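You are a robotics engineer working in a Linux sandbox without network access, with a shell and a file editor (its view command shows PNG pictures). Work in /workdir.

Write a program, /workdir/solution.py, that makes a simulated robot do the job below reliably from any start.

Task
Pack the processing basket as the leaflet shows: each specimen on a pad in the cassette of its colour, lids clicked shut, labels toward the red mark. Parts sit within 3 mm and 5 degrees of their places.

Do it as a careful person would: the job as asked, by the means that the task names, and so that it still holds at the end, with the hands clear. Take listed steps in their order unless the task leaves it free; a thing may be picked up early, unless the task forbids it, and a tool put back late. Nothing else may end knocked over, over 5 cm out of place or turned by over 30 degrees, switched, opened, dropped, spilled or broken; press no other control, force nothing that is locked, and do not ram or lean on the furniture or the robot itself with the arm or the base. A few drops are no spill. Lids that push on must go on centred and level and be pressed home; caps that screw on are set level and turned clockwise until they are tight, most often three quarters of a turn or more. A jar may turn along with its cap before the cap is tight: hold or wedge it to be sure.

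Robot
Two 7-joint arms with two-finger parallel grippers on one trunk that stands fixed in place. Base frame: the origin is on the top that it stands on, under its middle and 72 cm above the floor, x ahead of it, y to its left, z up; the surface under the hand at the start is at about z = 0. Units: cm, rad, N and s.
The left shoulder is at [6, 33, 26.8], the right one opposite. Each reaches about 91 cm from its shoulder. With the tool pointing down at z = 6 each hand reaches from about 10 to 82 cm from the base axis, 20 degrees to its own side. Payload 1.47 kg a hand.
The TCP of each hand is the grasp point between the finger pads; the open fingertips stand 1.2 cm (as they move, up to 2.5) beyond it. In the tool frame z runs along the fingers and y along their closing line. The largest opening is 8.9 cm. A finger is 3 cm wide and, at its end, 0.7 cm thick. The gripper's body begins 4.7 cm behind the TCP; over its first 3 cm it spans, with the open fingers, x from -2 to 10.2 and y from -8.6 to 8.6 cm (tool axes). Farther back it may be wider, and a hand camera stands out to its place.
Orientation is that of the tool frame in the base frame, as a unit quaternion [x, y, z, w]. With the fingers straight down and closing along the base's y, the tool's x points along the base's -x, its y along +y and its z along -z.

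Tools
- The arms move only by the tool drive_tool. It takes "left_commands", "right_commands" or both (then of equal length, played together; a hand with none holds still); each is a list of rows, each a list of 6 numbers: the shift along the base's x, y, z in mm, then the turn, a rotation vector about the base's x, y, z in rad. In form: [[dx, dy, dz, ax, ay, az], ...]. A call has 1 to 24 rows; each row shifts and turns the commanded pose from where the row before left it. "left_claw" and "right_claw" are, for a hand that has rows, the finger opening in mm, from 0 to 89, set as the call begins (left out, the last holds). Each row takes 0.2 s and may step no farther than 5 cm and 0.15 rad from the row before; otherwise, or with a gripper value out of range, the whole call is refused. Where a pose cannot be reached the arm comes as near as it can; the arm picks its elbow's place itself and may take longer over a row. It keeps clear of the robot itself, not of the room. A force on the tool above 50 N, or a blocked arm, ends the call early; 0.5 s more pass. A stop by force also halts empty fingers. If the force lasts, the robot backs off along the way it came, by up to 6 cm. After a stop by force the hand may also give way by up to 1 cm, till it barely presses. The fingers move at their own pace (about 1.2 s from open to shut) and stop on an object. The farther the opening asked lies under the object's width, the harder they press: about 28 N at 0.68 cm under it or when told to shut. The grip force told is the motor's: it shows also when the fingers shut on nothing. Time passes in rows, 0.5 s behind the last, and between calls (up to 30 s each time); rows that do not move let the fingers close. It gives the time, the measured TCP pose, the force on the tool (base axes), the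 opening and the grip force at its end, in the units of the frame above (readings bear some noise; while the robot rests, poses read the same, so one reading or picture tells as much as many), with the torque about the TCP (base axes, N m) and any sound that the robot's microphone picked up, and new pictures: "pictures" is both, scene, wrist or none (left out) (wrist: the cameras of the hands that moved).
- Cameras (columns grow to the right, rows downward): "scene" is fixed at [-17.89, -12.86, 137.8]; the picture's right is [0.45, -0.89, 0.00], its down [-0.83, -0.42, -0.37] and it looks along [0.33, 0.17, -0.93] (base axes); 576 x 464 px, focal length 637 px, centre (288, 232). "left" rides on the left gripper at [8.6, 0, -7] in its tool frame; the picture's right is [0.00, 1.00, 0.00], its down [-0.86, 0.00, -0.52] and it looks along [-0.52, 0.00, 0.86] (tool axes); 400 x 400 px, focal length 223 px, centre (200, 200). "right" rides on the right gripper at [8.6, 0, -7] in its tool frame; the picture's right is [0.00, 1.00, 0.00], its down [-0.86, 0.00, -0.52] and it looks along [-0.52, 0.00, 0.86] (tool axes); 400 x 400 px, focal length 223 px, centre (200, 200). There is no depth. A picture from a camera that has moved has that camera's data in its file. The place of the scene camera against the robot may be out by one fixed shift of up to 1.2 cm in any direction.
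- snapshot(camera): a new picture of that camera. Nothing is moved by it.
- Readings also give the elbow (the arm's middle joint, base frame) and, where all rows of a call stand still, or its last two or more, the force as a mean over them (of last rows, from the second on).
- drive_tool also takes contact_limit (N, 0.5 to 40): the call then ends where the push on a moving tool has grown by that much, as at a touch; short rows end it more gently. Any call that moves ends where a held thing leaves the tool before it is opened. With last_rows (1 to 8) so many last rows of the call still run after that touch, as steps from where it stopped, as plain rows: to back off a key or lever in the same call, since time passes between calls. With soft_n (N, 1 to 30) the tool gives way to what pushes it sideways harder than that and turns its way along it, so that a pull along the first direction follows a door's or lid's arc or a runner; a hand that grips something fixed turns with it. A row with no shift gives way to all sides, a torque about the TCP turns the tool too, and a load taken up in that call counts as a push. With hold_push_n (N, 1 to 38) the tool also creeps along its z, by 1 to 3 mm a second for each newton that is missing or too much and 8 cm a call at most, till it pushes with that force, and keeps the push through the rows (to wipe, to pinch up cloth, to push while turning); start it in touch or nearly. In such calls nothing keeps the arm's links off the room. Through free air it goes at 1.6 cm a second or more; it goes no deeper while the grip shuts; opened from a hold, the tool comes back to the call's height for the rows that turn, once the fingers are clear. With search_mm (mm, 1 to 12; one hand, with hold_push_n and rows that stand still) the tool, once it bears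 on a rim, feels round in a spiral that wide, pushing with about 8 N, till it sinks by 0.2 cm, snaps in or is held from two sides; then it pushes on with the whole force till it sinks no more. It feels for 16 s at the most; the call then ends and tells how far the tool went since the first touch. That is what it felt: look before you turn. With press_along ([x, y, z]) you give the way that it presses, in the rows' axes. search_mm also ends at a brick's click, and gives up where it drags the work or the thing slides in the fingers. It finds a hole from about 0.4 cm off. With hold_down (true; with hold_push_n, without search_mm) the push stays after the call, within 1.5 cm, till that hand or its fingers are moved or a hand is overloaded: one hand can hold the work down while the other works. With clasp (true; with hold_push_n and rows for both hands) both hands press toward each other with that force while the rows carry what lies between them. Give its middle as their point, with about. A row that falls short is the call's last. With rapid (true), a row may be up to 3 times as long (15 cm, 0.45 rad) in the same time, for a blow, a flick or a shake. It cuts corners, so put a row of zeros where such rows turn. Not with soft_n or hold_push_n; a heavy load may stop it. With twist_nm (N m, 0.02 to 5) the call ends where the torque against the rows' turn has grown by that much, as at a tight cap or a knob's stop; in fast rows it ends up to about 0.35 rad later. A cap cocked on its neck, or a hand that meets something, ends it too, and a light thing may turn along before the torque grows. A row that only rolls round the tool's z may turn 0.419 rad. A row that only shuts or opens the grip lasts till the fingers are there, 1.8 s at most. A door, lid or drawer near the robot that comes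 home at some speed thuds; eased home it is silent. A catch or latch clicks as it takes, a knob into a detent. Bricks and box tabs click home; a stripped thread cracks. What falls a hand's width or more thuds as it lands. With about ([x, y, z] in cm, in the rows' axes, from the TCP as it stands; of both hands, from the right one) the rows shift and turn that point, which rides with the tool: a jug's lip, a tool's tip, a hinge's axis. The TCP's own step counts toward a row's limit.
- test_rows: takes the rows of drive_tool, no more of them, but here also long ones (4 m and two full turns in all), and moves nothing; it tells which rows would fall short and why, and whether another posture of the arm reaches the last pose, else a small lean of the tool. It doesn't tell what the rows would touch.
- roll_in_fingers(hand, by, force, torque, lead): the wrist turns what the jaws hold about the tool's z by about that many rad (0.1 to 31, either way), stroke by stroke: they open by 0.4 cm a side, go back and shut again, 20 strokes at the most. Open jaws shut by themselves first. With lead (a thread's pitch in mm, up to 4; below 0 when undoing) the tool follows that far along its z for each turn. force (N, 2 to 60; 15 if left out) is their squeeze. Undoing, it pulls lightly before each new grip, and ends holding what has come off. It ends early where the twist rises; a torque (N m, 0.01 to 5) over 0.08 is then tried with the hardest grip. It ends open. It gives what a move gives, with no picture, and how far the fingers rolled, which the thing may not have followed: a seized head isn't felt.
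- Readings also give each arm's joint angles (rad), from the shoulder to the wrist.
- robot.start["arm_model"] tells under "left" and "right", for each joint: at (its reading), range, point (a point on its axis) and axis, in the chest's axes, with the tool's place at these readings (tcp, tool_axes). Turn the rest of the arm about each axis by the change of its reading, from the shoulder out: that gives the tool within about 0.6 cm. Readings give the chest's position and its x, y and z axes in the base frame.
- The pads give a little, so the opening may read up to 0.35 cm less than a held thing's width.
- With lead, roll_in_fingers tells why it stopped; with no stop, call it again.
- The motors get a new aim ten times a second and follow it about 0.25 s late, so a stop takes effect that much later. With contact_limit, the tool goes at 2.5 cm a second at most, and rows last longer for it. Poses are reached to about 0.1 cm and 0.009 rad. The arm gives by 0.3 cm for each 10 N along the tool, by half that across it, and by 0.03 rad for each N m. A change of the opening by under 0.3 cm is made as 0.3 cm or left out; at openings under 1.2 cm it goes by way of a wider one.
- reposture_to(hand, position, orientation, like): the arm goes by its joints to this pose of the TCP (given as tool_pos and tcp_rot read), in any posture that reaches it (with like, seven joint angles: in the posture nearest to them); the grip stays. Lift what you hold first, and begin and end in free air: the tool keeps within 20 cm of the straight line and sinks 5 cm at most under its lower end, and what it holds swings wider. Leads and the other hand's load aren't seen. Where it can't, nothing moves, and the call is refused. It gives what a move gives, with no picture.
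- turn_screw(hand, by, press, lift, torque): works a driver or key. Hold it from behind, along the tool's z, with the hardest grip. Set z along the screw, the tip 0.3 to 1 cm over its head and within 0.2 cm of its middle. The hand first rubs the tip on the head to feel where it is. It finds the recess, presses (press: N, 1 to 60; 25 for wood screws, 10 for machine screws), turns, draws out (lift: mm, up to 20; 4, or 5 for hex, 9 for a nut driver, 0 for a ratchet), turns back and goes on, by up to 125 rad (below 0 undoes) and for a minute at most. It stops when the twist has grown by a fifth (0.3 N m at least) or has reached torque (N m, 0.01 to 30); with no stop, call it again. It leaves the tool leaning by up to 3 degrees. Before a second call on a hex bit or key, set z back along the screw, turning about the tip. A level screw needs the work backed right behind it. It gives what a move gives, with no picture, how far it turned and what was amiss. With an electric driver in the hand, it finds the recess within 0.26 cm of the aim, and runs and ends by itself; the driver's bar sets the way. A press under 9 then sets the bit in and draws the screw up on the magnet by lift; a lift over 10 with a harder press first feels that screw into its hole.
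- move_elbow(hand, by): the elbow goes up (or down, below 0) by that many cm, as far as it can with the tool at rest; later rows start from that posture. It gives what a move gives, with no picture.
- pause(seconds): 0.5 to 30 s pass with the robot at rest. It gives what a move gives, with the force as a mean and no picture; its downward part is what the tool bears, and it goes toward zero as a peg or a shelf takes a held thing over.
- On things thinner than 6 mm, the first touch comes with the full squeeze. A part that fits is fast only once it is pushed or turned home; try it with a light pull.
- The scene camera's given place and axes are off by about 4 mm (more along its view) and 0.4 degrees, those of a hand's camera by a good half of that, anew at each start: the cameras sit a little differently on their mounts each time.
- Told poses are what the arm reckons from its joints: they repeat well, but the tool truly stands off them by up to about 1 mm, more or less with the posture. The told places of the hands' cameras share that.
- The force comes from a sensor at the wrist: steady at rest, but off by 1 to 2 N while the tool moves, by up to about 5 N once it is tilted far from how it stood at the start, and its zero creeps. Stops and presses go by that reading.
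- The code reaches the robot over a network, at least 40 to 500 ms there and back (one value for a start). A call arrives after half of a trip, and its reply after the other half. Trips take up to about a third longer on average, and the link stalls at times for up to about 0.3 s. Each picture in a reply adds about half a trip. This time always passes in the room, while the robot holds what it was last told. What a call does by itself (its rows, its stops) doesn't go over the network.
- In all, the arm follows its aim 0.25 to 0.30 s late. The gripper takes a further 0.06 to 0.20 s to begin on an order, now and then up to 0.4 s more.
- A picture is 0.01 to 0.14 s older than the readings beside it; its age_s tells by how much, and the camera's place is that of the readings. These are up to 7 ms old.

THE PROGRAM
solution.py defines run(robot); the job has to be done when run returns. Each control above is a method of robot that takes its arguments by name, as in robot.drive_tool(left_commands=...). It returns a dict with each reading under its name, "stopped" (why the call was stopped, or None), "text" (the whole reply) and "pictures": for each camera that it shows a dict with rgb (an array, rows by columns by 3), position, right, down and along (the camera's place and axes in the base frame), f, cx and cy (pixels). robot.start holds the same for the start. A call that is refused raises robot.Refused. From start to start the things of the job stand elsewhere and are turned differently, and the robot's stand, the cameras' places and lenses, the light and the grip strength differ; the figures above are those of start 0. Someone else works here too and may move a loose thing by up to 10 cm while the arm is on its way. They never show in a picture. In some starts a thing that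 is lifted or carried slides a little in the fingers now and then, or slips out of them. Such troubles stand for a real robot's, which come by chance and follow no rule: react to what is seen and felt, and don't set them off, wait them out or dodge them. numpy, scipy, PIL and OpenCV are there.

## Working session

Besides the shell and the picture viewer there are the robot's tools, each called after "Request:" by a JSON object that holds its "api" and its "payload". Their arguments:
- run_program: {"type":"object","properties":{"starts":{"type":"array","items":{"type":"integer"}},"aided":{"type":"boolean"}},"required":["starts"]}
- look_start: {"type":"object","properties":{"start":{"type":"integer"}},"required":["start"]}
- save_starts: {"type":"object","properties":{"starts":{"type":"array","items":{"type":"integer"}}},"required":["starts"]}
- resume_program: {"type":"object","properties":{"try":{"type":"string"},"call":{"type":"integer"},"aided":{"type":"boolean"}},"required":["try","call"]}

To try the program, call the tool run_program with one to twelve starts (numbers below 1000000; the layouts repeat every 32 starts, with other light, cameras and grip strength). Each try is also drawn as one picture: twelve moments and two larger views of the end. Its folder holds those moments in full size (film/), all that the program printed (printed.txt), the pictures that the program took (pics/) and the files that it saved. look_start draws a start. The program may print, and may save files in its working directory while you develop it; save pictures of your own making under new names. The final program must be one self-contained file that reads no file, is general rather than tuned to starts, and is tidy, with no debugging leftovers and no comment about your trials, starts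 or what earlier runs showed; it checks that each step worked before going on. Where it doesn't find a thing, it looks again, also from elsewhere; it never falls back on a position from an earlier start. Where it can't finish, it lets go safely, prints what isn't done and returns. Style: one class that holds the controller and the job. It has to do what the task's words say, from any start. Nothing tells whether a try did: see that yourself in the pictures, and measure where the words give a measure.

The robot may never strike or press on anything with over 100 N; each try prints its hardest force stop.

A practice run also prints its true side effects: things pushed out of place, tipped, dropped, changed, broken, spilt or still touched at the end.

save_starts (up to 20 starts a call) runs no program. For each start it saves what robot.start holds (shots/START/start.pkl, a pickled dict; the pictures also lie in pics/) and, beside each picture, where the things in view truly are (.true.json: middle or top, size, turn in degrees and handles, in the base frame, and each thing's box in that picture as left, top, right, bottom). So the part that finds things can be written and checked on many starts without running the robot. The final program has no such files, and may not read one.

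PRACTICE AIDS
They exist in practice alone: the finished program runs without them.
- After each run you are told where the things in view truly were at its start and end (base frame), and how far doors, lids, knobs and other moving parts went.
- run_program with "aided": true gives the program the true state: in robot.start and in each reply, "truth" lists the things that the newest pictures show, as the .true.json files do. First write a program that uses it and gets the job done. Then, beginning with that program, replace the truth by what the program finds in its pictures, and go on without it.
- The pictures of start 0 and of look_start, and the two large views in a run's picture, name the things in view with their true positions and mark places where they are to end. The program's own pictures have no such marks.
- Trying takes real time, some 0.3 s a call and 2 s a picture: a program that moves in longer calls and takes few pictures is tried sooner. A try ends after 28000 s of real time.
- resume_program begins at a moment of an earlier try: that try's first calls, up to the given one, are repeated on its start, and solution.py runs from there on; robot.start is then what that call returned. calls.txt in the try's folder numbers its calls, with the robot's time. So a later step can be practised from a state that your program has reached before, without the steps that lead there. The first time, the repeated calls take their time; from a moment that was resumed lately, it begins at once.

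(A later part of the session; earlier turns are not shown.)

```bash
cd /workdir; sed -n 720,1130p dev/main.py
```

```text
            weight = np.concatenate([rows[:, 7] for rows in found])

            def errors(x):
                moved = start @ frame(x[:3], x[3:6]) @ np.diag([1 + x[6], 1 + x[6], 1, 1])
                return np.concatenate([((self.project(view, carry(moved, points)) - rows[:, 3:5]) * rows[:, 5:7]).sum(1)
                                       for view, points, rows in zip(views, local, found)])

            for width in np.maximum((12 * span, 5 * span, 0), 2 * noise):
                error = errors(change)
                slopes = np.array([errors(change + step) - error for step in 1e-4 * np.eye(7)]) / 1e-4
                trust = weight / (1 + (error / width) ** 2) / (3 * noise ** 2)
                change = change - np.linalg.solve(slopes * trust @ slopes.T + np.diag(slack ** -2.0),
                                                  slopes * trust @ error + change / slack ** 2)
            pose = start @ frame(change[:3], change[3:6])
        agree = (weight > 0) & (abs(errors(change)) < 2.5 * noise)
        return Record(pose=pose, count=agree.sum(), probes=len(agree), share=agree.sum() / max(len(agree), 12))

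    def lock(self, views, parts, pose, slack, around=(), against=None):
        """A fit that has not slipped by a row of holes or slots: it moves on while a neighbouring one is better."""
        best = self.fit(views, parts, pose, slack, around, against)
        pitch = 0.4 if parts[0].kind in ('cassette', 'lid') else 0.95
        for _ in range(4 if parts[0].colour is None and best.share > 0.4 else 0):
            fits = [self.fit(views, parts, best.pose @ upright(x * pitch, y * pitch, 0), slack, around)
                    for x, y in ((1, 0), (-1, 0), (0, 1), (0, -1))]
            rival = max(fits, key=lambda fit: 3 * fit.count - 2 * fit.probes)
            if 3 * (rival.count - best.count) <= 2 * (rival.probes - best.probes):
                break
            best = rival
        return best

    # ------------------------------------------------------------------ finding things

    def looks_right(self, view, item, pose):
        """Tells apart the things whose marks or outlines are alike."""
        def mean(image, points):
            return self.sample(view, image, carry(pose, points)).mean()

        if item.kind == 'specimen':
            rim, (low, high) = item.shape.hull[1::2], COLOURS[item.colour][1:3]
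            ink = np.float32([[[mean(channel, rim) for channel in cv2.split(view.rgb)]]])
            return low < cv2.cvtColor(ink, cv2.COLOR_RGB2HSV)[0, 0, 0] < high \
                and mean(view.maps['tan'], rim * (0.5, 0.5, 1)) > 0.4
        if item.kind == 'standing specimen':
            top = carry(pose, [(0, 0, 2.7)])
            return pose[2, 3] < 1.2 and self.visible(view, top, self.placed(self.packed, self.basket))[0]
        if item.kind == 'lid':
            return sum(mean(view.maps[colour], item.shape.marks[:, :3]) for colour in COLOURS.keys() - {'tan'}) < 0.5
        if item.kind in PLATES:
            handle = mean(view.maps['grey'], [(x, y, 2.6) for x in (-1.2, 0, 1.2) for y in (-0.2, 0.2)])
            plate = mean(view.maps['grey'], [(x, y, 0.3) for x in (-4.2, -3.2, 3.2, 4.2) for y in (-1.4, 1.4)])
            return (handle < 0.6 * plate) == (item.kind == 'cover')
        if item.kind in UPTURNED.values():
            face = [(x, y, item.shape.size[2]) for x, y in product(np.linspace(-1.7, 1.7, 13), repeat=2)]
            darker, lighter = np.percentile(self.sample(view, view.maps['grey'], carry(pose, face)), (20, 80))
            return darker > 0.87 * lighter and mean(view.maps[item.colour], face) > 0.3
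        return True

    def in_basket(self, pose):
        return self.basket is not None and (abs(carry(inv(self.basket), pose[:3, 3])[:2]) < (9, 4)).all()

    def detect(self, view, item, centre, radius):
        """Poses of parts like this one that lie flat within radius of a point on the table, the surest first."""
        if item.kind in PLATES + ('basket',):
            floor = [part('tier')]
            matches = [match for z in ((0.8, 1.5, 2.2) if item.kind == 'basket' else (0.3,))
                       for match in self.search([view], floor, upright(*centre, z), radius, np.pi / 2, 4)]
            fits = [(score, self.lock([view], floor, pose, LOOSE[:3] + (0.03, 0.03, 0.1)))
                    for score, pose in matches if score > 0.3]
            poses = [pose for _, pose in distinct([(3 * fit.count - 2 * fit.probes, fit.pose) for score, fit in fits
                                                   if max(score, fit.share) > 0.75 and fit.count > 40], 8)]
            if item.kind == 'basket':
                return [raised(pose, -1.5) for pose in sorted(poses, key=lambda pose: -pose[2, 3])
                        if self.looks_right(view, floor[0], pose)]
        else:
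            guess = upright(*centre, GRIPS[item.kind].rests[-1], self.tray_yaw)
            matches = self.search([view], [part(item.kind, item.colour)], guess, radius, np.pi / 2, 5)
            poses = [pose for score, pose in matches if score > {'lid': 0.85, 'specimen': 0.42}.get(item.kind, 0.6)]
        return [pose for pose in poses if self.looks_right(view, item, pose) and not self.in_basket(pose)]

    def stations(self, kind):
        """Hands and poses to look over the bench from, first where this kind most likely lies."""
        tray = {'basket': -5, 'cassette': 24, 'tier': 24, 'cover': 24}.get(kind, -34)
        for x, y in sorted(product((9, -5), (24, -5, -34, -55)), key=lambda spot: abs(spot[1] - tray)):
            spot = self.bench @ upright(x, y, 0)
            hand = min(HANDS, key=lambda hand: self.polar(hand, spot)[0])
            distance, bearing = self.polar(hand, spot)
            if distance < 45:
                yield hand, self.outward(hand, max(distance + 8, 22), bearing, 28)
            else:
                yield hand, self.outward(hand, min(distance - 4, 64), bearing, 24) @ upright(0, 0, 0, 2.8)

    def survey(self, kind, colour):
        """Yields loose parts of one kind: first those seen before, then what shows from one station after another."""
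        def known():
            while match := next((p for p in self.sightings if (p.kind, p.colour) == (kind, colour)), None):
                self.sightings = [p for p in self.sightings if p is not match]
                yield match

        yield from known()
        for model, (hand, station) in product([part(kind, colour)] + guises(kind, colour), self.stations(kind)):
            with suppress(Setback):
                self.make_way(hand)
                if self.overhang(station) < 3 and self.travel(hand, station):
                    view = self.look(hand)
                    poses = self.detect(view, model, carry(view.tool, (-4, 0, 0))[:2], 30)
                    self.sightings += [part(kind, colour, pose, model.kind != kind) for pose in poses
                                       if ((inv(self.bench) @ pose)[:2, 3] < (32, 52)).all()]
            yield from known()

    def lock_cassette(self, views, item, poses, slack, around):
        """The fit on which a cassette's slots and outline agree best and that runs through no wall:
        the slots alone look the same turned round."""
        alone, fits = [part(item.kind, item.colour)], []
        outlines = [self.fit(views, alone, pose, slack, around) for pose in poses]
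        poses = poses + [fit.pose for fit in outlines]
        for guess in (best_of((fit.count, fit.pose) for fit in outlines),
                      best_of(self.search(views, alone, pose, 0.8, 0.11)[0] for pose in poses)):
            slotted = self.lock(views, traced(item), guess, slack, around)
            for pose in (slotted.pose, slotted.pose @ upright(0, 2 * CAVITY_Y, 0, np.pi)):
                rim = self.fit(views, alone, pose, FIXED, around)
                ends = carry(pose, [[(0, -3.3, 0.8)], [(0, 3.3, 0.8)]])
                walled = any(cuts(p.pose, p.shape.solids, *ends)[0] for p in around)
                fits.append(Record(pose=pose, count=0 if walled else slotted.count + rim.count,
                                   share=min(slotted.share, 2 * rim.share)))
        return max(fits, key=lambda fit: fit.count)

    def confirm(self, views, item, pose, slack=LOOSE):
        """The fit of a loose part near a pose, or None if the views do not bear it out."""
        around = self.placed(self.packed, self.basket)
        poses = [pose, pose @ upright(0, 0, 0, np.pi)][:1 + ('cassette' in item.kind)]
        if item.kind == 'cassette':
            fit = self.lock_cassette(views, item, poses, slack, around)
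        else:
            fits = [self.lock(views, traced(item), guess, slack, around) for guess in poses]
            fit = max(fits, key=lambda fit: fit.count)
        lowest = 1.4 if self.in_basket(fit.pose) else -0.4
        sound = fit.share > (0.88 if item.kind in PLATES else 0.75) and fit.count > 18 and lowest < fit.pose[2, 3] < 9
        return fit if sound and self.looks_right(views[0], item, fit.pose) else None

    def recognise(self, views, item):
        """The fit of a part that still lies about as it was last seen, or None."""
        _, pose = self.search(views, [part(item.kind, item.colour)], item.pose, 2, 0.15)[0]
        return self.confirm(views, item, pose) if apart(pose, item.pose) < 1.8 else None

    def inspect(self, view, item):
        """Updates a loose part's pose from a close view: as it was last seen, or else lying flat nearby."""
        fit = self.recognise([view], item)
        if not fit:
            poses = sorted(self.detect(view, item, item.pose[:2, 3], 13), key=lambda pose: apart(pose, item.pose))
            fit = next(filter(None, (self.confirm([view], item, pose) for pose in poses)), None)
        if fit:
            item.pose = self.resting(item, fit.pose)
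            self.sightings = [p for p in self.sightings if p.kind != item.kind or apart(p.pose, item.pose) > 2]
        return bool(fit)

    def seek(self, views, item):
        """The fit of a part at any height and slant near its pose, or None; like parts lying as before don't count."""
        packed = self.placed(self.packed, self.basket)
        others = [p.pose for p in packed + self.sightings
                  if (p.kind, p.colour) == (item.kind, item.colour) and apart(p.pose, item.pose) < 17
                  and (fit := self.recognise(views, p)) and abs((fit.pose - p.pose)[2, 3]) < 0.3]
        alone, half = [part(item.kind, item.colour)], item.shape.size[:2].min() / 2
        highest = 9 if apart(item.pose, self.basket) < 20 else 4

        def is_new(pose):
            return all(apart(pose, other) > 3 for other in others) \
                and all(apart(pose, p.pose) > 1 or (pose - p.pose)[2, 3] > 0.3 for p in packed if p.kind == item.kind)

        for slant, ways in ((0, 1), (0.27, 6), (0.55, 12), (0.85, 16)):
            planes = [frame((*item.pose[:2, 3], z), slant * np.array([np.cos(a), np.sin(a), 0]))
                      @ upright(0, 0, 0, self.tray_yaw)
                      for z in np.arange(0.2 + half * np.sin(slant), highest, 0.8)
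                      for a in np.arange(ways) * 2 * np.pi / ways]
            matches = [match for plane in planes for match in self.search(views, alone, plane, 10, np.pi / 2, 3)
                       if match[0] > 0.25 and is_new(match[1])]
            fits = [fit for _, pose in sorted(matches, key=lambda match: -match[0])[:8]
                    if (fit := self.confirm(views, item, pose, ASKEW)) and is_new(fit.pose)]
            if fits:
                return max(fits, key=lambda fit: fit.count / (15 + apart(fit.pose, item.pose)))
        return None

    def neighbours(self, views, item):
        """The loose parts that lie within a finger's room of this one, the nearest first."""
        found = []
        for kind, colour in dict.fromkeys(step[:2] for step in LEAFLET[len(self.packed) - 1:]):
            model, half = part(kind, colour), SHAPES[kind].size[:2] / 2
            for pose in self.detect(views[0], model, item.pose[:2, 3], half.max() + 7):
                if (fit := self.confirm(views, model, pose)) and apart(fit.pose, item.pose) > 2:
                    gap = norm(np.maximum(abs(inv(fit.pose) @ item.pose)[:2, 3] - half, 0))
                    if gap < item.shape.size[:2].max() / 2 + 2:
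                        found.append((gap, part(kind, colour, fit.pose, stuck=True)))
        return [p for _, p in sorted(found, key=lambda entry: entry[0])]

    def view_pairs(self, item, z, back):
        """Yields a hand with two views of the place of a part, then likewise from the other side."""
        ways = [(hand, upright(*item.pose[:2, 3], z, yaw_of(self.aim[hand]) + turn) @ DOWN @ upright(-back, 0, 0))
                for hand in HANDS for turn in np.arange(8) * np.pi / 4]
        ways = sorted(((self.strain(*way) + 2 * (way[0] in self.parked), *way) for way in ways), key=lambda way: way[0])
        behind = next(way for way in ways if abs(wrap(yaw_of(way[2]) - yaw_of(ways[0][2]))) > 2)
        for strain, hand, pose in (ways[0], behind):
            self.make_way(hand)
            stops = (self.drawn_back(pose @ upright(0, side, 0)) for side in (4, -4, 0, 8, -8) if strain < np.inf)
            if views := list(islice((self.look(hand) for stop in stops if self.travel(hand, stop)), 2)):
                yield hand, views

    def examine(self, item, roam=True):
        """Updates the pose of a part that is astray; if it is found upside down or on edge, its kind says so.
        What shows only near the pictures' edge is examined anew from above its own place."""
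        for z, back in ((16, 2), (TRAVEL_Z, 6)):
            for guise, pairs in zip(guises(item.kind, item.colour, item.pose), tee(self.view_pairs(item, z, back))):
                for item.hand, views in pairs:
                    if (fit := self.seek(views, guise)) and roam and apart(fit.pose, guise.pose) > 7:
                        item.pose = fit.pose
                        if self.examine(item, roam=False):
                            return True
                        item.pose = guise.pose
                    elif fit:
                        item.kind, item.colour, item.shape = guise.kind, guise.colour, guise.shape
                        item.pose = self.resting(item, fit.pose)
                        item.around = [] if self.in_basket(item.pose) else self.neighbours(views, item)
                        return True
        return False

    def track_basket(self, view, around=(), wide=True, heights=(0,)):
        """Updates the basket's pose from a view; False if it does not show."""
        for radius, spread in ((1.5, 0.08), (13, np.pi / 2))[:1 + wide]:
            pose = best_of(self.search([view], self.packed, at_height(levelled(self.basket), z), radius, spread)[0]
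                           for z in heights)
            fit = self.lock([view], self.packed, pose, LEVEL, around)
            if fit.share > 0.7 and fit.count > 15:
                self.basket = fit.pose
                return True
        return False

    def find_bench(self):
        """Lays a frame between the tray of the pads and that of the cassettes, with y toward the latter.
        A tray that the scene camera does not show is looked for in front of its arm."""
        view = self.look('scene')

        def middle(hand, kind, colours):
            spots = [pose[:2, 3] for colour in colours
                     for pose in self.detect(view, part(kind, colour), (45, 0), 60)[:4 // len(colours)]]
            return np.median(spots or [self.outward(hand, 18, 0, 0)[:2, 3]], 0)

        right, left = middle('right', 'pad', ['teal']), middle('left', 'cassette', ['yellow', 'blue', 'orange'])
        self.bench = upright(*(left + right) / 2, 0, np.arctan2(right[0] - left[0], left[1] - right[1]))
        self.tray_yaw = yaw_of(self.bench) - np.pi / 2

    def find_basket(self):
        for seen in self.survey('basket', None):
            self.basket = seen.pose
            with suppress(Setback):
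                if all(self.calibrate(hand) for hand in HANDS[::-1]):
                    return
            self.basket, self.mount = None, {hand: np.eye(4) for hand in HANDS}
        raise Setback('the basket was not found')

    def calibrate(self, hand):
        """Circles over the basket to learn how the camera sits on the hand, and on which side the red mark is."""
        self.make_way(hand)
        self.set_opening(hand, 8.9)
        for attempt in range(5):
            views, poses = [], []
            distance, bearing = self.polar(hand, self.basket)
            for twist in np.radians((-135, -45, 45, 135)):
                if self.travel(hand, self.outward(hand, distance, bearing, TRAVEL_Z) @ upright(0, 0, 0, -twist)):
                    view = self.look(hand)
                    if not self.track_basket(view, heights=np.linspace(-1.5, 1.5, 11)):
                        break
                    views.append(view)
                    poses.append(self.fit([view], self.packed, self.basket, LOOSE).pose)
                    if apart(poses[0], poses[-1]) > 2.5:
                        break
            if len(views) > 2 and self.solve_mount(hand, views, poses) and self.read_mark(views) \
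                    and (self.gauge(hand, views[0]) or attempt > 1):
                return True
        return False

    def solve_mount(self, hand, views, poses):
        corners = [(x, y, 1.8) for x in (-6, 6) for y in (-3, 3)]

        def errors(x):
            true = carry(upright(x[6], x[7], 0, x[8]), corners)
            seen = [carry(view.told @ frame(x[:3], x[3:6]) @ inv(view.eye) @ pose, corners)
                    for view, pose in zip(views, poses)]
            return np.r_[np.ravel(seen - true) / 0.06, x[:3] / (0.2, 0.2, 0.45), x[3:6] / 0.004]

        solution = least_squares(errors, np.r_[np.zeros(6), self.basket[:2, 3], yaw_of(self.basket)])
        if np.sqrt(np.mean(solution.fun ** 2)) > 1.5:
            return False
        x = solution.x
        self.mount[hand], self.basket = frame(x[:3], x[3:6]), upright(x[6], x[7], 0, x[8])
        for view in views:
            view.eye = view.told @ self.mount[hand]
        return True

    def read_mark(self, views):
        """Turns the basket's frame so that the red mark lies at -y."""
        strip = [(x, -y, 0.7) for x in np.linspace(-1.8, 1.8, 9) for y in (4.3, 4.5, 4.7)]
        turned = self.basket @ upright(0, 0, 0, np.pi)
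        here, there = (max(self.sample(view, view.maps['red'], carry(pose, strip)).mean() for view in views)
                       for pose in (self.basket, turned))
        if there > here:
            self.basket = turned
        return max(here, there) > 2 * min(here, there) + 0.1

    def gauge(self, hand, view):
        """Touches the basket's floor to learn the hand's true height; its camera stays where the view shows it.
        False if the floor is not felt where it should be."""
        touched = self.touch(hand, carry(self.basket, (5.5, 0, 1.8)))
        excess = 1.8 + finger_tip(0) - self.tool(hand)[2, 3]
        if felt := touched and abs(excess) < 0.6:
            self.excess[hand] += excess
            self.aim[hand], self.mount[hand] = self.tool(hand), inv(raised(view.told, excess)) @ view.eye
        self.rise(hand)
        self.set_opening(hand, 8.9)
        return felt

    # ------------------------------------------------------------------ picking

    def headroom(self, item, pose, width):
        """How far back along its axis the tool must stay for its fingers to clear the table and what lies around."""
        half = (width + GRIPS[item.kind].room) / 2
        section = [(y, 0) for y in np.arange(width / 2 + 0.1, half + 0.6, 0.25)] + [(half + y, z) for y, z in FLANK]
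        points = carry(pose, [(x, side * y, finger_tip(width) - z)
                              for x in np.linspace(-1.5, 1.5, 11) for side in (1, -1) for y, z in section])
        lifts = [0, (points[:, 2].min() - min(item.pose[2, 3], 0.4)) / pose[2, 2]]
        for p in item.around + self.placed(self.packed if apart(pose, self.basket) < 20 else [], self.basket):
            enter, leave = pierce(p.pose, p.shape.solids, points, -pose[:3, 2])
            lifts += list(leave[enter < leave] + 0.05)
        return max(lifts)

    def grasps(self, item):
        """Ways to hold a part: the tool's pose in its frame, the width held, where the fingers go, and a cost.
        Only the proper ones, upright and in the middle, are good to pack with."""
        grip = GRIPS[item.kind]
        for crosswise, flip, side, lean in product((0, 1), (1, -1), (0, 1, -1), LEANS):
            width, length = (grip.length, grip.width) if crosswise else (grip.width, grip.length)
            if width > 8.5:
                continue
            tips = 0.15 if crosswise and item.kind == 'cassette' else grip.tips
            middle = upright(0, 0, tips, grip.across + (crosswise + flip - 1) * np.pi / 2) @ DOWN
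            pose = (middle @ frame((flip * side * min(1.7, length / 2 - 1), 0, 0), (0, lean, 0))
                    @ upright(np.clip(5 * lean, -1.5, 1.5), 0, -finger_tip(width)))
            lift = self.headroom(item, item.pose @ pose, width)
            pose = pose @ upright(0, 0, -lift)
            edge = np.linspace(-length / 2, length / 2, 41) * (item.kind != 'specimen')
            x, _, z = carry(inv(pose) @ middle, [(x, 0, tips - item.shape.size[2]) for x in edge]).T
            bite = finger_tip(width) - z[abs(x) < 1.5].min(initial=9)
            if bite > 0.15:
                makeshift = 1.5 * crosswise + abs(side) + 3 * abs(lean)
                yield Record(pose=pose, width=width, spot=(crosswise, side), proper=not makeshift,
                             cost=makeshift + 3 * bool(makeshift) + min(lift / bite, 1 / bite))

    @staticmethod
    def alike(item, pose):
        """The poses in which a part looks and fits as in this one."""
        return [pose @ upright(0, 0, 0, turn) for turn in np.arange(0, 6, item.shape.period)]

    def hover(self, item, target, failed):
        """Brings over the part the hand that can most easily take it, shunning the spots where it failed."""
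        def way(hand, grasp):
            low = item.pose @ grasp.pose
            alone = self.strain(hand, low)
            places = self.alike(item, self.basket @ target) if grasp.proper and alone < np.inf else []
            cost, later = min([(alone + 3 + 3 * grasp.proper, [])] + [(self.strain(hand, low, pose @ grasp.pose),
                              [pose @ grasp.pose]) for pose in places], key=lambda option: option[0])
            shunned = sum(3 * (spot == grasp.spot) + (spot[0] == grasp.spot[0]) for spot in failed)
            return cost + grasp.cost + shunned + 0.3 * (hand in self.parked), hand, grasp, later

        grasps = list(self.grasps(item))
        for choice, limit in (([grasp for grasp in grasps if grasp.proper], 7), (grasps, 40)):
            ways = sorted((way(hand, grasp) for hand in HANDS for grasp in choice), key=lambda way: way[0])
            for cost, item.hand, item.grasp, later in ways[:8]:
                low = item.pose @ item.grasp.pose
                if cost < limit:
                    if item.kind in UPTURNED.values():
                        self.find_spots(self.other(item.hand), item)
                    if item.stuck or not (later and self.lies_flat(item)):
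                        self.find_spots(item.hand, item)
                    self.make_way(item.hand)
                    self.rise(item.hand)
                    self.set_opening(item.hand, item.grasp.width + GRIPS[item.kind].room)
                    if self.travel(item.hand, self.above(low, 7), [low], later):
                        return True
        return False

    @staticmethod
    def resting(item, pose):
        """Snaps a measured pose to the surface that the part lies on."""
        rest = min(GRIPS[item.kind].rests, key=lambda z: abs(z - pose[2, 3]))
        if tilt_of(pose) > (0.2 if item.kind == 'specimen' else 0.07):
            return pose
        return upright(*pose[:2, 3], rest if abs(rest - pose[2, 3]) < 0.25 else pose[2, 3], yaw_of(pose))

    @staticmethod
    def lies_flat(item):
        return tilt_of(item.pose) < 0.07 and item.pose[2, 3] < 1.5 and item.kind != 'standing specimen'

    def sight(self, item):
        """A view from above that bears out the part, or None; for a mere likeness the hand goes closer."""
        for step in (6, 0):
            view = self.look(item.hand)
            if item.astray or self.inspect(view, item):
                return view
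            if not (step and self.detect(view, item, item.pose[:2, 3], 3)):
                break
            self.feel(item.hand, self.aim[item.hand] @ upright(0, 0, step), 0.5, 8)
        return None

    def pick(self, item, target):
```

```bash
cd /workdir; sed -n 1130,1574p dev/main.py
```

```text
    def pick(self, item, target):
        """Looks until the part is found lying still, then takes it, unless it has fallen into its place.
        False if it is not there or cannot be taken."""
        failed = []
        for _ in range(7):
            if item.astray and not self.examine(item):
                item.lost = True
                return False
            if item.astray and not item.stuck and self.is_lodged(item, target):
                return True
            if not self.hover(item, target, failed):
                break
            before, high = item.pose, self.sight(item)
            if not high:
                item.astray = True
            elif apart(before, item.pose) < 2 and norm(turn_of(inv(before) @ item.pose)) < 0.3 \
                    and self.crowding(item.hand, item.pose @ item.grasp.pose) < np.inf:
                if self.close_on(item, high, 0.1 * bool(failed)):
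                    return True
                failed.append(item.grasp.spot)
        return False

    def close_on(self, item, high, sink):
        """Comes down on a part, looking again from close by, then grips it (deeper by sink) and lifts it a little."""
        hand, grasp, grip = item.hand, item.grasp, GRIPS[item.kind]
        ready = grasp.pose @ upright(0, 0, grip.tips - item.shape.size[2] - 1.3)
        if self.feel(hand, item.pose @ ready, 0.5, 8):
            return False
        fit = self.fit([high, self.look(hand)], traced(item), item.pose, LOOSE, self.placed(self.packed, self.basket))
        if fit.share > 0.7:
            item.pose = self.resting(item, fit.pose)
        elif not item.astray:
            return False
        low = item.pose @ grasp.pose @ upright(0, 0, sink)
        self.feel(hand, item.pose @ ready, 0.5, 8)
        touched = self.feel(hand, low, 0.15)
        if not touched and norm(miss := (low - self.tool(hand))[:3, 3]) > 0.1:
            touched = self.feel(hand, frame(miss) @ low)
        if self.tool(hand)[2, 3] < low[2, 3] + 0.3 + 2 * sink:
            for _ in range(2):
                if touched:  # the fingertips swing forward as they close
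                    self.move(hand, self.aim[hand] @ upright(0, 0, -0.12 - 0.4 * abs(low[2, 1])))
                self.set_opening(hand, grasp.width - grip.squeeze)
                if not (touched := self.state['stopped']):
                    break
            if not touched and abs(self.width(hand) - grasp.width) < 0.25:
                if item.kind == 'pad' and item.pose[2, 3] == grip.rests[-1] and not item.astray:
                    self.tray_yaw += wrap(yaw_of(item.pose) - self.tray_yaw, np.pi)
                item.origin, item.pose = item.pose, inv(self.tool(hand)) @ item.pose
                item.pose[1, 3] = 0
                self.held, self.clicked, item.stuck = item, False, False
                if not self.feel(hand, self.aim[hand] @ upright(0, 0, -2.5), 0.5, 8):
                    return True
                self.held, item.pose, item.astray = None, item.origin, True
            self.set_opening(hand, grasp.width + grip.room)
        return False

    def check_hold(self, hand):
        item = self.held
        if item and item.hand == hand and self.width(hand) < item.grasp.width - GRIPS[item.kind].squeeze + 0.12:
            self.held, item.pose, item.astray = None, self.tool(hand) @ item.pose, True
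            self.drive(hand, self.between(self.aim[hand], raised(self.aim[hand], 1), 0.2))
            raise Setback(f'the {item.kind} left the fingers')

    def let_go(self):
        item, self.held = self.held, None
        item.pose = self.tool(item.hand) @ item.pose
        item.astray = not self.lies_flat(item)
        self.set_opening(item.hand, item.grasp.width + 0.7)
        self.move(item.hand, self.aim[item.hand] @ upright(0, 0, -2), step=0.7)

    def find_spots(self, hand, item):
        """Looks round for poses on the bench with only plain surface under and around the part, toward the basket."""
        def bother(pose):
            crowding = self.crowding(hand, raised(pose, 2) @ DOWN)
            return apart(pose, item.pose) + 1.3 * apart(pose, self.basket) + 5 * crowding

        if hand in item.spots:
            return
        self.make_way(hand)
        half, spots = item.shape.size[:2] / 2 + 2, []
        ground = carry(self.bench, np.dstack(np.meshgrid(*(np.arange(*ends, 1 / 3) for ends in BENCH), 0.2)))
        square = np.dstack(np.meshgrid(*[np.arange(-42, 43) / 3] * 2, 0))
        plain, toward = np.zeros(ground.shape[:2], 'u1'), self.polar(hand, item.pose)[1]
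        for bearing in sorted((-0.8, -0.3, 0.3, 0.8), key=lambda bearing: abs(bearing - toward)):
            station = self.drawn_back(self.outward(hand, 42, bearing, 24))
            if len(distinct(spots, 3)) > 3 or self.overhang(station) or not self.travel(hand, station):
                continue
            self.set_opening(hand, 8.9)
            view = self.look(hand)
            smooth = cv2.GaussianBlur(np.log(view.rgb + 10), (0, 0), 1)
            busy = cv2.morphologyEx(smooth, cv2.MORPH_GRADIENT, np.ones((3, 3))).max(2)
            seen = self.visible(view, ground.reshape(-1, 3), []).reshape(plain.shape)
            seen = cv2.erode(seen.astype('u1'), np.ones((7, 7))) > 0
            plain[seen] = self.sample(view, busy, ground)[seen] < 0.1
            for yaw in self.tray_yaw + np.arange(4) * np.pi / 4:
                patch = (abs(carry(upright(0, 0, 0, yaw_of(self.bench) - yaw), square)[..., :2]) < half).all(2)
                free = cv2.erode(plain, patch.astype('u1'), borderValue=0)[::4, ::4]
                poses = [upright(x, y, 0, yaw) for x, y, _ in ground[::4, ::4][free > 0]]
                spots += [(-bother(pose), pose) for pose in poses
                          if 22 < self.polar(hand, pose)[0] < 56 and apart(pose, self.basket) > 17]
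        item.spots[hand] = [pose for _, pose in distinct(spots, 3)[:8]]

    def set_aside(self):
        """Puts the held part down where it can be taken anew: on a clear spot, back where it lay, or right below."""
        item, hand = self.held, self.held.hand
        lows = [min((spot @ upright(0, 0, 0, turn) @ inv(item.pose) for turn in (0, np.pi)),
                    key=lambda pose: self.strain(hand, pose)) for spot in item.spots.get(hand, ())]
        lows = [low for low in lows if self.strain(hand, low) < 10] + [item.origin @ inv(item.pose)]
        while self.held:
            with suppress(Setback):
                low = lows.pop(0) if (chosen := bool(lows)) else at_height(self.aim[hand], 3)
                if not chosen or self.travel(hand, self.above(low), [low]):
                    if not self.feel(hand, raised(low, 1.5), 0.5, 8):
                        self.feel(hand, raised(low, -1), 0.15)
                    self.let_go()

    def make_room(self, item, target):
        """Draws a part that lies in the basket away from its walls; elsewhere puts aside one of the loose parts
        that hem it in. False if there is none to be taken."""
        if self.in_basket(item.pose):
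            x, _, z = carry(inv(self.basket), item.pose[:3, 3])
            self.slide(item, upright(*carry(self.basket, (np.clip(x, -5.3, 5.3), 0, z)), yaw_of(item.pose)))
            return True
        for other in item.around:
            if self.pick(other, target):
                self.set_aside()
                self.sightings.append(part(other.kind, other.colour, other.pose, other.astray))
                return True
        return False

    @contextmanager
    def reaching(self, hand, options, path):
        """Keeps the hand at the end of the easiest option's path, three poses, and then takes it back.
        The last joint needs a quarter turn to spare, or the elbow would swing out on the way."""
        for option in sorted(options, key=lambda option: self.strain(hand, path(option)[0])):
            start, near, end = path(option)
            if all(joints[6] > -1.3 for _, joints in self.plans(hand, [start])[:1]) \
                    and self.travel(hand, start) and self.reachable(hand, [near, end]):
                with ExitStack() as way_back:
                    way_back.callback(self.move, hand, start)
                    self.move(hand, near)
                    way_back.callback(self.move, hand, near)
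                    if not self.feel(hand, end, 0.5, 8):
                        yield option
                        return
        raise Setback('the hands cannot meet')

    def turn_over(self, kind, colour):
        """Rights the held part: the hands turn toward each other, and the other one takes it by its free sides."""
        item, grip = self.held, GRIPS[kind]
        meeting = min((upright(38, y, 21) for y in (-5, -10, 0, 5, 10, 15)),
                      key=lambda pose: self.overhang(pose, ((0, 45, 0), (0, -45, 0))))
        giver, taker = item.hand, self.other(item.hand)
        side, width = 1 if taker == 'left' else -1, grip.width + grip.length - item.grasp.width

        def path(hold, *stages):
            return [meeting @ frame((0, side * y, 0), (side * quarters * np.pi / 2, 0, 0)) @ hold
                    for y, quarters in stages]

        self.set_opening(taker, width + 1.2)
        turns = [upright(0, 0, 0, k * np.pi / 2) for k in range(4)]
        holds = [upright(0, 0, finger_tip(width) - 0.1, grip.across + (k + item.grasp.spot[0]) * np.pi / 2) @ DOWN
                 for k in (1, -1)]
        with self.reaching(giver, turns, lambda turn: path(turn @ inv(item.pose), (-25, 0), (-8, 1), (0, 1))) as turn:
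            righted = turn @ upright(0, 0, SHAPES[kind].size[2]) @ DOWN
            with self.reaching(taker, holds, lambda hold: path(righted @ hold, (25, 2), (8, 1), (0, 1))) as hold:
                self.set_opening(taker, width - grip.squeeze)
                if abs(self.width(taker) - width) > 0.25:
                    self.set_opening(taker, width + 1.2)
                    raise Setback(f'the {kind} could not be passed on')
                self.let_go()
                item.kind, item.colour, item.shape = kind, colour, SHAPES[kind]
                self.held, item.hand, item.pose, item.grasp = item, taker, inv(hold), Record(width=width, proper=False)
        self.make_way(taker)

    # ------------------------------------------------------------------ placing

    def measure_hold(self, view, against=None):
        """Updates how the part sits in the fingers; returns it as it stands in the room."""
        item = self.held
        alone, expected = [part(item.kind, item.colour)], view.tool @ item.pose
        axis = int(GRIPS[item.kind].across == 0)
        slack = np.array([0.5, 0.5, 0.1 if item.kind in INLAYS else 0.3, 0.005, 0.005, 0.005])
        slack[axis], slack[3 + axis] = 0.04, 0.06
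        best = self.fit([view], traced(item), expected, slack, against=against)
        if best.share < 0.85 or len(item.shape.marks):
            guesses = [raised(expected, -drop) @ frame(turn=pitch * np.eye(3)[axis])
                       for drop in (0, 0.35, 0.7) for pitch in (0, 0.06, -0.06, 0.13, -0.13)]
            pose = best_of(self.search([view], alone, guess, 1.5, 0)[0] for guess in guesses)
            best = max(best, self.fit([view], traced(item), pose, slack, against=against), key=lambda fit: fit.count)
        if best.share < 0.5:
            raise Setback(f'the {item.kind} is not seen in the fingers')
        item.pose = inv(view.tool) @ best.pose
        slip = item.pose @ item.grasp.pose
        if tilt_of(slip) > 0.16 or norm(slip[:2, 3]) > 1:
            raise Setback(f'the {item.kind} has slid too far in the fingers')
        return part(item.kind, item.colour, best.pose)

    def release_pose(self, item, target):
        """The tool pose at which the held part is let go: seated, or with the fingertips on its cassette's rim."""
        pose = target @ inv(item.pose)
        if item.kind in INLAYS:
            rim = self.basket[2, 3] + self.cassette_at(inv(self.basket) @ target).pose[2, 3] + 1.7
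            pose = at_height(pose, rim + finger_tip(self.width(item.hand)))
        return raised(pose, 0.1) if item.kind == 'lid' else pose

    def cassette_at(self, target):
        """The uppermost cassette on the target's side of the basket."""
        return [p for p in self.packed if p.kind == 'cassette' and p.pose[0, 3] * target[0, 3] > 0][-1]

    def backdrop(self, item, target):
        """The colour against which a part shows in its place."""
        return self.cassette_at(target).colour if item.kind == 'pad' else 'teal' if item.kind == 'specimen' else None

    def viewpoints(self, item, low):
        """Poses near the place of release from which the camera sees past the held part."""
        top = at_height(low, max(self.above(low)[2, 3], low[2, 3] + 5.5))
        if item.kind in PLATES:
            return sorted((top @ upright(-3, y, 0) for y in (12, -12)), key=lambda pose: self.strain(item.hand, pose))
        return [top @ upright(-back, 0, 0) for back in (5, 2.5, 0)]

    def approach(self, item, target):
        """Carries the part to a viewpoint at the basket and looks until the basket is found standing still."""
        hand = item.hand
        for _ in range(5):
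            before = self.basket
            goals = sorted(self.alike(item, target), key=lambda goal: self.strain(hand, before @ goal @ inv(item.pose)))
            for goal in goals:
                low = self.release_pose(item, before @ goal)
                if any(self.travel(hand, top, [at_height(low, top[2, 3]), low]) for top in self.viewpoints(item, low)):
                    break
            else:
                raise Setback(f'the place of the {item.kind} is out of reach')
            view = self.look(hand)
            held = self.measure_hold(view)
            if not self.track_basket(view, [held]):
                self.seek_basket(hand)
            elif apart(before, self.basket) < 0.5 and abs(wrap(yaw_of(before) - yaw_of(self.basket))) < 0.06:
                return goal
        raise Setback('the basket was not found standing still')

    def seek_basket(self, hand):
        """Looks for the basket from higher up and from the sides."""
        for x, y in ((-4, 0), (-4, 12), (-4, -12), (8, 0), (-14, 0)):
            if self.travel(hand, at_height(self.centred(hand, self.basket), 20) @ upright(x, y, 0)):
                view = self.look(hand)
                if self.track_basket(view, self.placed([self.held], view.tool) if self.held else []):
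                    return
        raise Setback('the basket is lost from sight')

    def settle(self, hand, goal):
        """Moves to a pose and takes out what the arm then misses of it."""
        self.move(hand, goal)
        for _ in range(2):
            miss = (goal - self.tool(hand))[:3, 3] * (1, 1, 0)
            if norm(miss) > 0.05:
                self.move(hand, frame(miss) @ self.aim[hand])

    def lower(self, item, goal):
        """Sets the held part down, feeling round if it catches on an edge; False if it does not get there."""
        hand, grip = item.hand, GRIPS[item.kind]
        low = self.release_pose(item, self.basket @ goal)
        self.move(hand, at_height(low, self.aim[hand][2, 3]))
        if self.feel(hand, raised(low, grip.entry), 0.5, 8):
            return False
        view = self.look(hand)
        held = self.measure_hold(view, self.backdrop(item, goal))
        fit = self.fit([view], self.packed, self.basket, LEVEL, [held])
        if fit.probes > 30 and fit.share < 0.4:
            return False
        low = self.release_pose(item, self.basket @ goal)
        self.settle(hand, raised(low, grip.entry - 0.3))
        for x, y in NUDGES:
            if x or y:
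                self.settle(hand, at_height(low @ upright(x, y, 0), self.aim[hand][2, 3] + 0.3))
            self.feel(hand, at_height(self.aim[hand], low[2, 3] - 0.5))
            gap = self.tool(hand)[2, 3] - low[2, 3]
            if gap < grip.play:
                if item.kind not in INLAYS and gap > 0.2:
                    self.drive(hand, [self.aim[hand]] * int(6 + 5 * gap), hold_push_n=10)
                return gap > -0.4
        return False

    def place(self, item, target):
        """Brings the held part to its place and lets go."""
        for _ in range(2):
            goal = self.approach(item, target)
            if self.lower(item, goal):
                self.let_go()
                item.pose = self.basket @ goal
                return
        raise Setback(f'the {item.kind} did not go into its place')

    def offset(self, item, target):
        """The pose of a loose part relative to its place."""
        offset = inv(self.basket @ target) @ item.pose
        turn = yaw_of(offset)
        return offset @ upright(0, 0, 0, wrap(turn, item.shape.period) * (item.kind != 'specimen') - turn)

    def is_lodged(self, item, target):
        """Whether a loose part lies so near its place that it can be slid or pressed home."""
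        if item.kind in TUMBLED.values():
            return False
        offset = self.offset(item, target)
        if item.kind in INLAYS:
            return norm(offset[:2, 3]) < 1.6 and offset[2, 3] < 1 and abs(yaw_of(offset)) < 0.3
        return norm(offset[:2, 3]) < 0.33 and offset[2, 3] < GRIPS[item.kind].play and abs(yaw_of(offset)) < 0.07

    def view_seat(self, item):
        """Updates the pose of a part that should lie in its place; False if it does not show there.
        A plate hides the basket, so it is viewed from where the basket was."""
        hand, goal = item.hand, inv(self.basket) @ item.pose
        plate, inlay = item.kind in PLATES, item.kind in INLAYS
        self.rise(hand, 3.5)
        viewpoint = at_height(self.viewpoints(item, self.centred(hand, item.pose))[0], self.aim[hand][2, 3] + 3 * plate)
        if self.reachable(hand, [viewpoint]):
            self.move(hand, viewpoint)
        view = self.look(hand)
        if not plate:
            self.track_basket(view, [item], wide=False)
        slack = (0.3, 0.3, 0.05, 0.01, 0.01, 0.05) if inlay else (0.3, 0.3, 0.2, 0.03, 0.03, 0.05)
        locate = self.fit if plate else self.lock
        fit = locate([view], traced(item), self.basket @ goal, slack, self.placed(self.packed, self.basket),
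                     self.backdrop(item, goal))
        if fit.share > 0.6:
            item.pose = fit.pose
        return fit.share > 0.6

    def touch(self, hand, spot):
        """Sets the shut fingertips on a spot in the basket."""
        self.make_way(hand)
        self.rise(hand)
        self.set_opening(hand, 0)
        face = upright(*spot, yaw_of(self.basket))
        lows = [raised(face, finger_tip(0)) @ upright(0, 0, 0, turn) @ DOWN for turn in (np.pi / 2, -np.pi / 2)]
        for low in sorted(lows, key=lambda pose: norm(turn_of(inv(self.aim[hand]) @ pose))):
            if self.travel(hand, self.above(low, 3), [low]):
                if self.feel(hand, raised(low, 0.7), 0.5, 8) or self.feel(hand, raised(low, -1), 0.06):
                    return True
        return False

    def press(self, item, *forces):
        """Presses a part home with one force after another; True once it has clicked."""
        for force in forces if self.touch(item.hand, carry(item.pose, (0, 0, GRIPS[item.kind].press))) else ():
            if not self.clicked:
                self.drive(item.hand, [self.aim[item.hand]] * 6, hold_push_n=force)
        return self.clicked

    def slide(self, item, goal):
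        """Draws a part in the basket to a level pose under a light push.
        One that leans on a wall is drawn by its upper edge, or its lower edge would bind."""
        spot = carry(item.pose, (0, 0, GRIPS[item.kind].press))
        if (goal - item.pose)[:2, 3] @ item.pose[:2, 2] > 0.12 * apart(goal, item.pose):
            axes = (inv(self.basket) @ item.pose)[:2, :3]
            reach = abs(axes[:, :2]) @ item.shape.size[:2] / 2 - (0, 1.2)  # the fingertips are wide along y
            spot += self.basket[:3, :3] @ (*(-reach * axes[:, 2] / abs(axes[:, 2]).max()), 0.7)
        if self.touch(item.hand, spot):
            start = self.aim[item.hand]
            end = at_height(goal @ inv(levelled(item.pose)) @ start, start[2, 3])
            self.drive(item.hand, [start] * 3 + self.between(start, end, 0.12) + [end] * 3, hold_push_n=4)
            item.pose = goal

    def seat(self, item, target):
        """Makes sure that the part sits in its place, sliding or pressing it home if need be."""
        for limit in (0.16, 0.2, 0.24, 0.28):
            if not any(locate(item) and self.is_lodged(item, target) for locate in (self.view_seat, self.examine)):
                break
            place, offset = self.basket @ target, self.offset(item, target)
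            item.pose = place @ offset
            home = abs(offset[2, 3]) / 0.35 + tilt_of(offset) / 0.09 < 1.3
            if item.kind == 'lid':
                home = home and self.press(item, 14, 26, 38)
            elif item.kind in INLAYS:
                home = home and norm(offset[:2, 3]) < (limit if item.kind == 'specimen' else 0.28)
                if not home:
                    self.slide(item, place)
            elif not home:
                self.press(item, 14)
                item.pose = place
            if home:
                return self.packed.append(part(item.kind, item.colour, target @ at_height(levelled(offset), 0)))
        item.stuck = True
        raise Setback(f'the {item.kind} does not sit in its place')

    def install(self, kind, colour, target):
        """Fetches a part and puts it at the target, a pose in the basket's frame.
        A part that was put down or dropped on the way is the first to be tried again."""
        problem = Setback(f'no {kind} was found that could be taken')
        for item in islice(self.survey(kind, colour), 12):
            try:
                if self.pick(item, target):
                    if item.kind == 'standing specimen':  # put down aslant, it will fall flat
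                        item.pose = item.pose @ frame(turn=(0, 0.5, 0))
                    elif item.kind != kind:
                        self.turn_over(kind, colour)
                    elif self.held and item.grasp.proper:
                        self.place(item, target)
                    if not self.held:
                        return self.seat(item, target)
                elif item.lost or not self.make_room(item, target):
                    continue
            except Setback as setback:
                problem, item.astray, item.stuck = setback, True, item.stuck or bool(self.held)
            if self.held:
                self.set_aside()
            self.sightings.insert(0, part(kind, colour, item.pose, item.astray or item.kind != kind, item.stuck))
        raise problem

    # ------------------------------------------------------------------ the job

    def target(self, kind, x, z):
        """A place of the leaflet in the basket's frame, allowing for how the parts under it have come to sit."""
        place = upright(x, 0, z)
        if kind == 'cassette':
            return at_height([p for p in self.packed if p.kind in ('basket', 'tier')][-1].pose @ place, z)
        if kind not in PLATES:
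            place = self.cassette_at(place).pose @ upright(0, CAVITY_Y, z)
        if kind == 'specimen':
            place[:2, 3] = (place[:2, 3] + (x, CAVITY_Y)) / 2
        return place

    def run(self):
        try:
            self.find_bench()
            self.find_basket()
            for kind, colour, x, z in LEAFLET:
                self.install(kind, colour, self.target(kind, x, z))
            print('The basket is packed.')
        except Exception as problem:  # whatever ends the job, the hands must still let go and withdraw
            left = [f'{colour} {kind}' if colour else kind for kind, colour, *_ in LEAFLET[len(self.packed) - 1:]]
            print(f'Stopped: {problem}. Not packed:', ', '.join(left))
        self.withdraw()

    def withdraw(self):
        """Puts down what is still held and takes both hands out of the way."""
        for hand in sorted(HANDS, key=lambda hand: hand in self.parked):
            with suppress(Setback, self.robot.Refused):
                if self.held:
                    self.set_aside()
                self.park(hand)


def run(robot):
    BasketPacker(robot).run()
```

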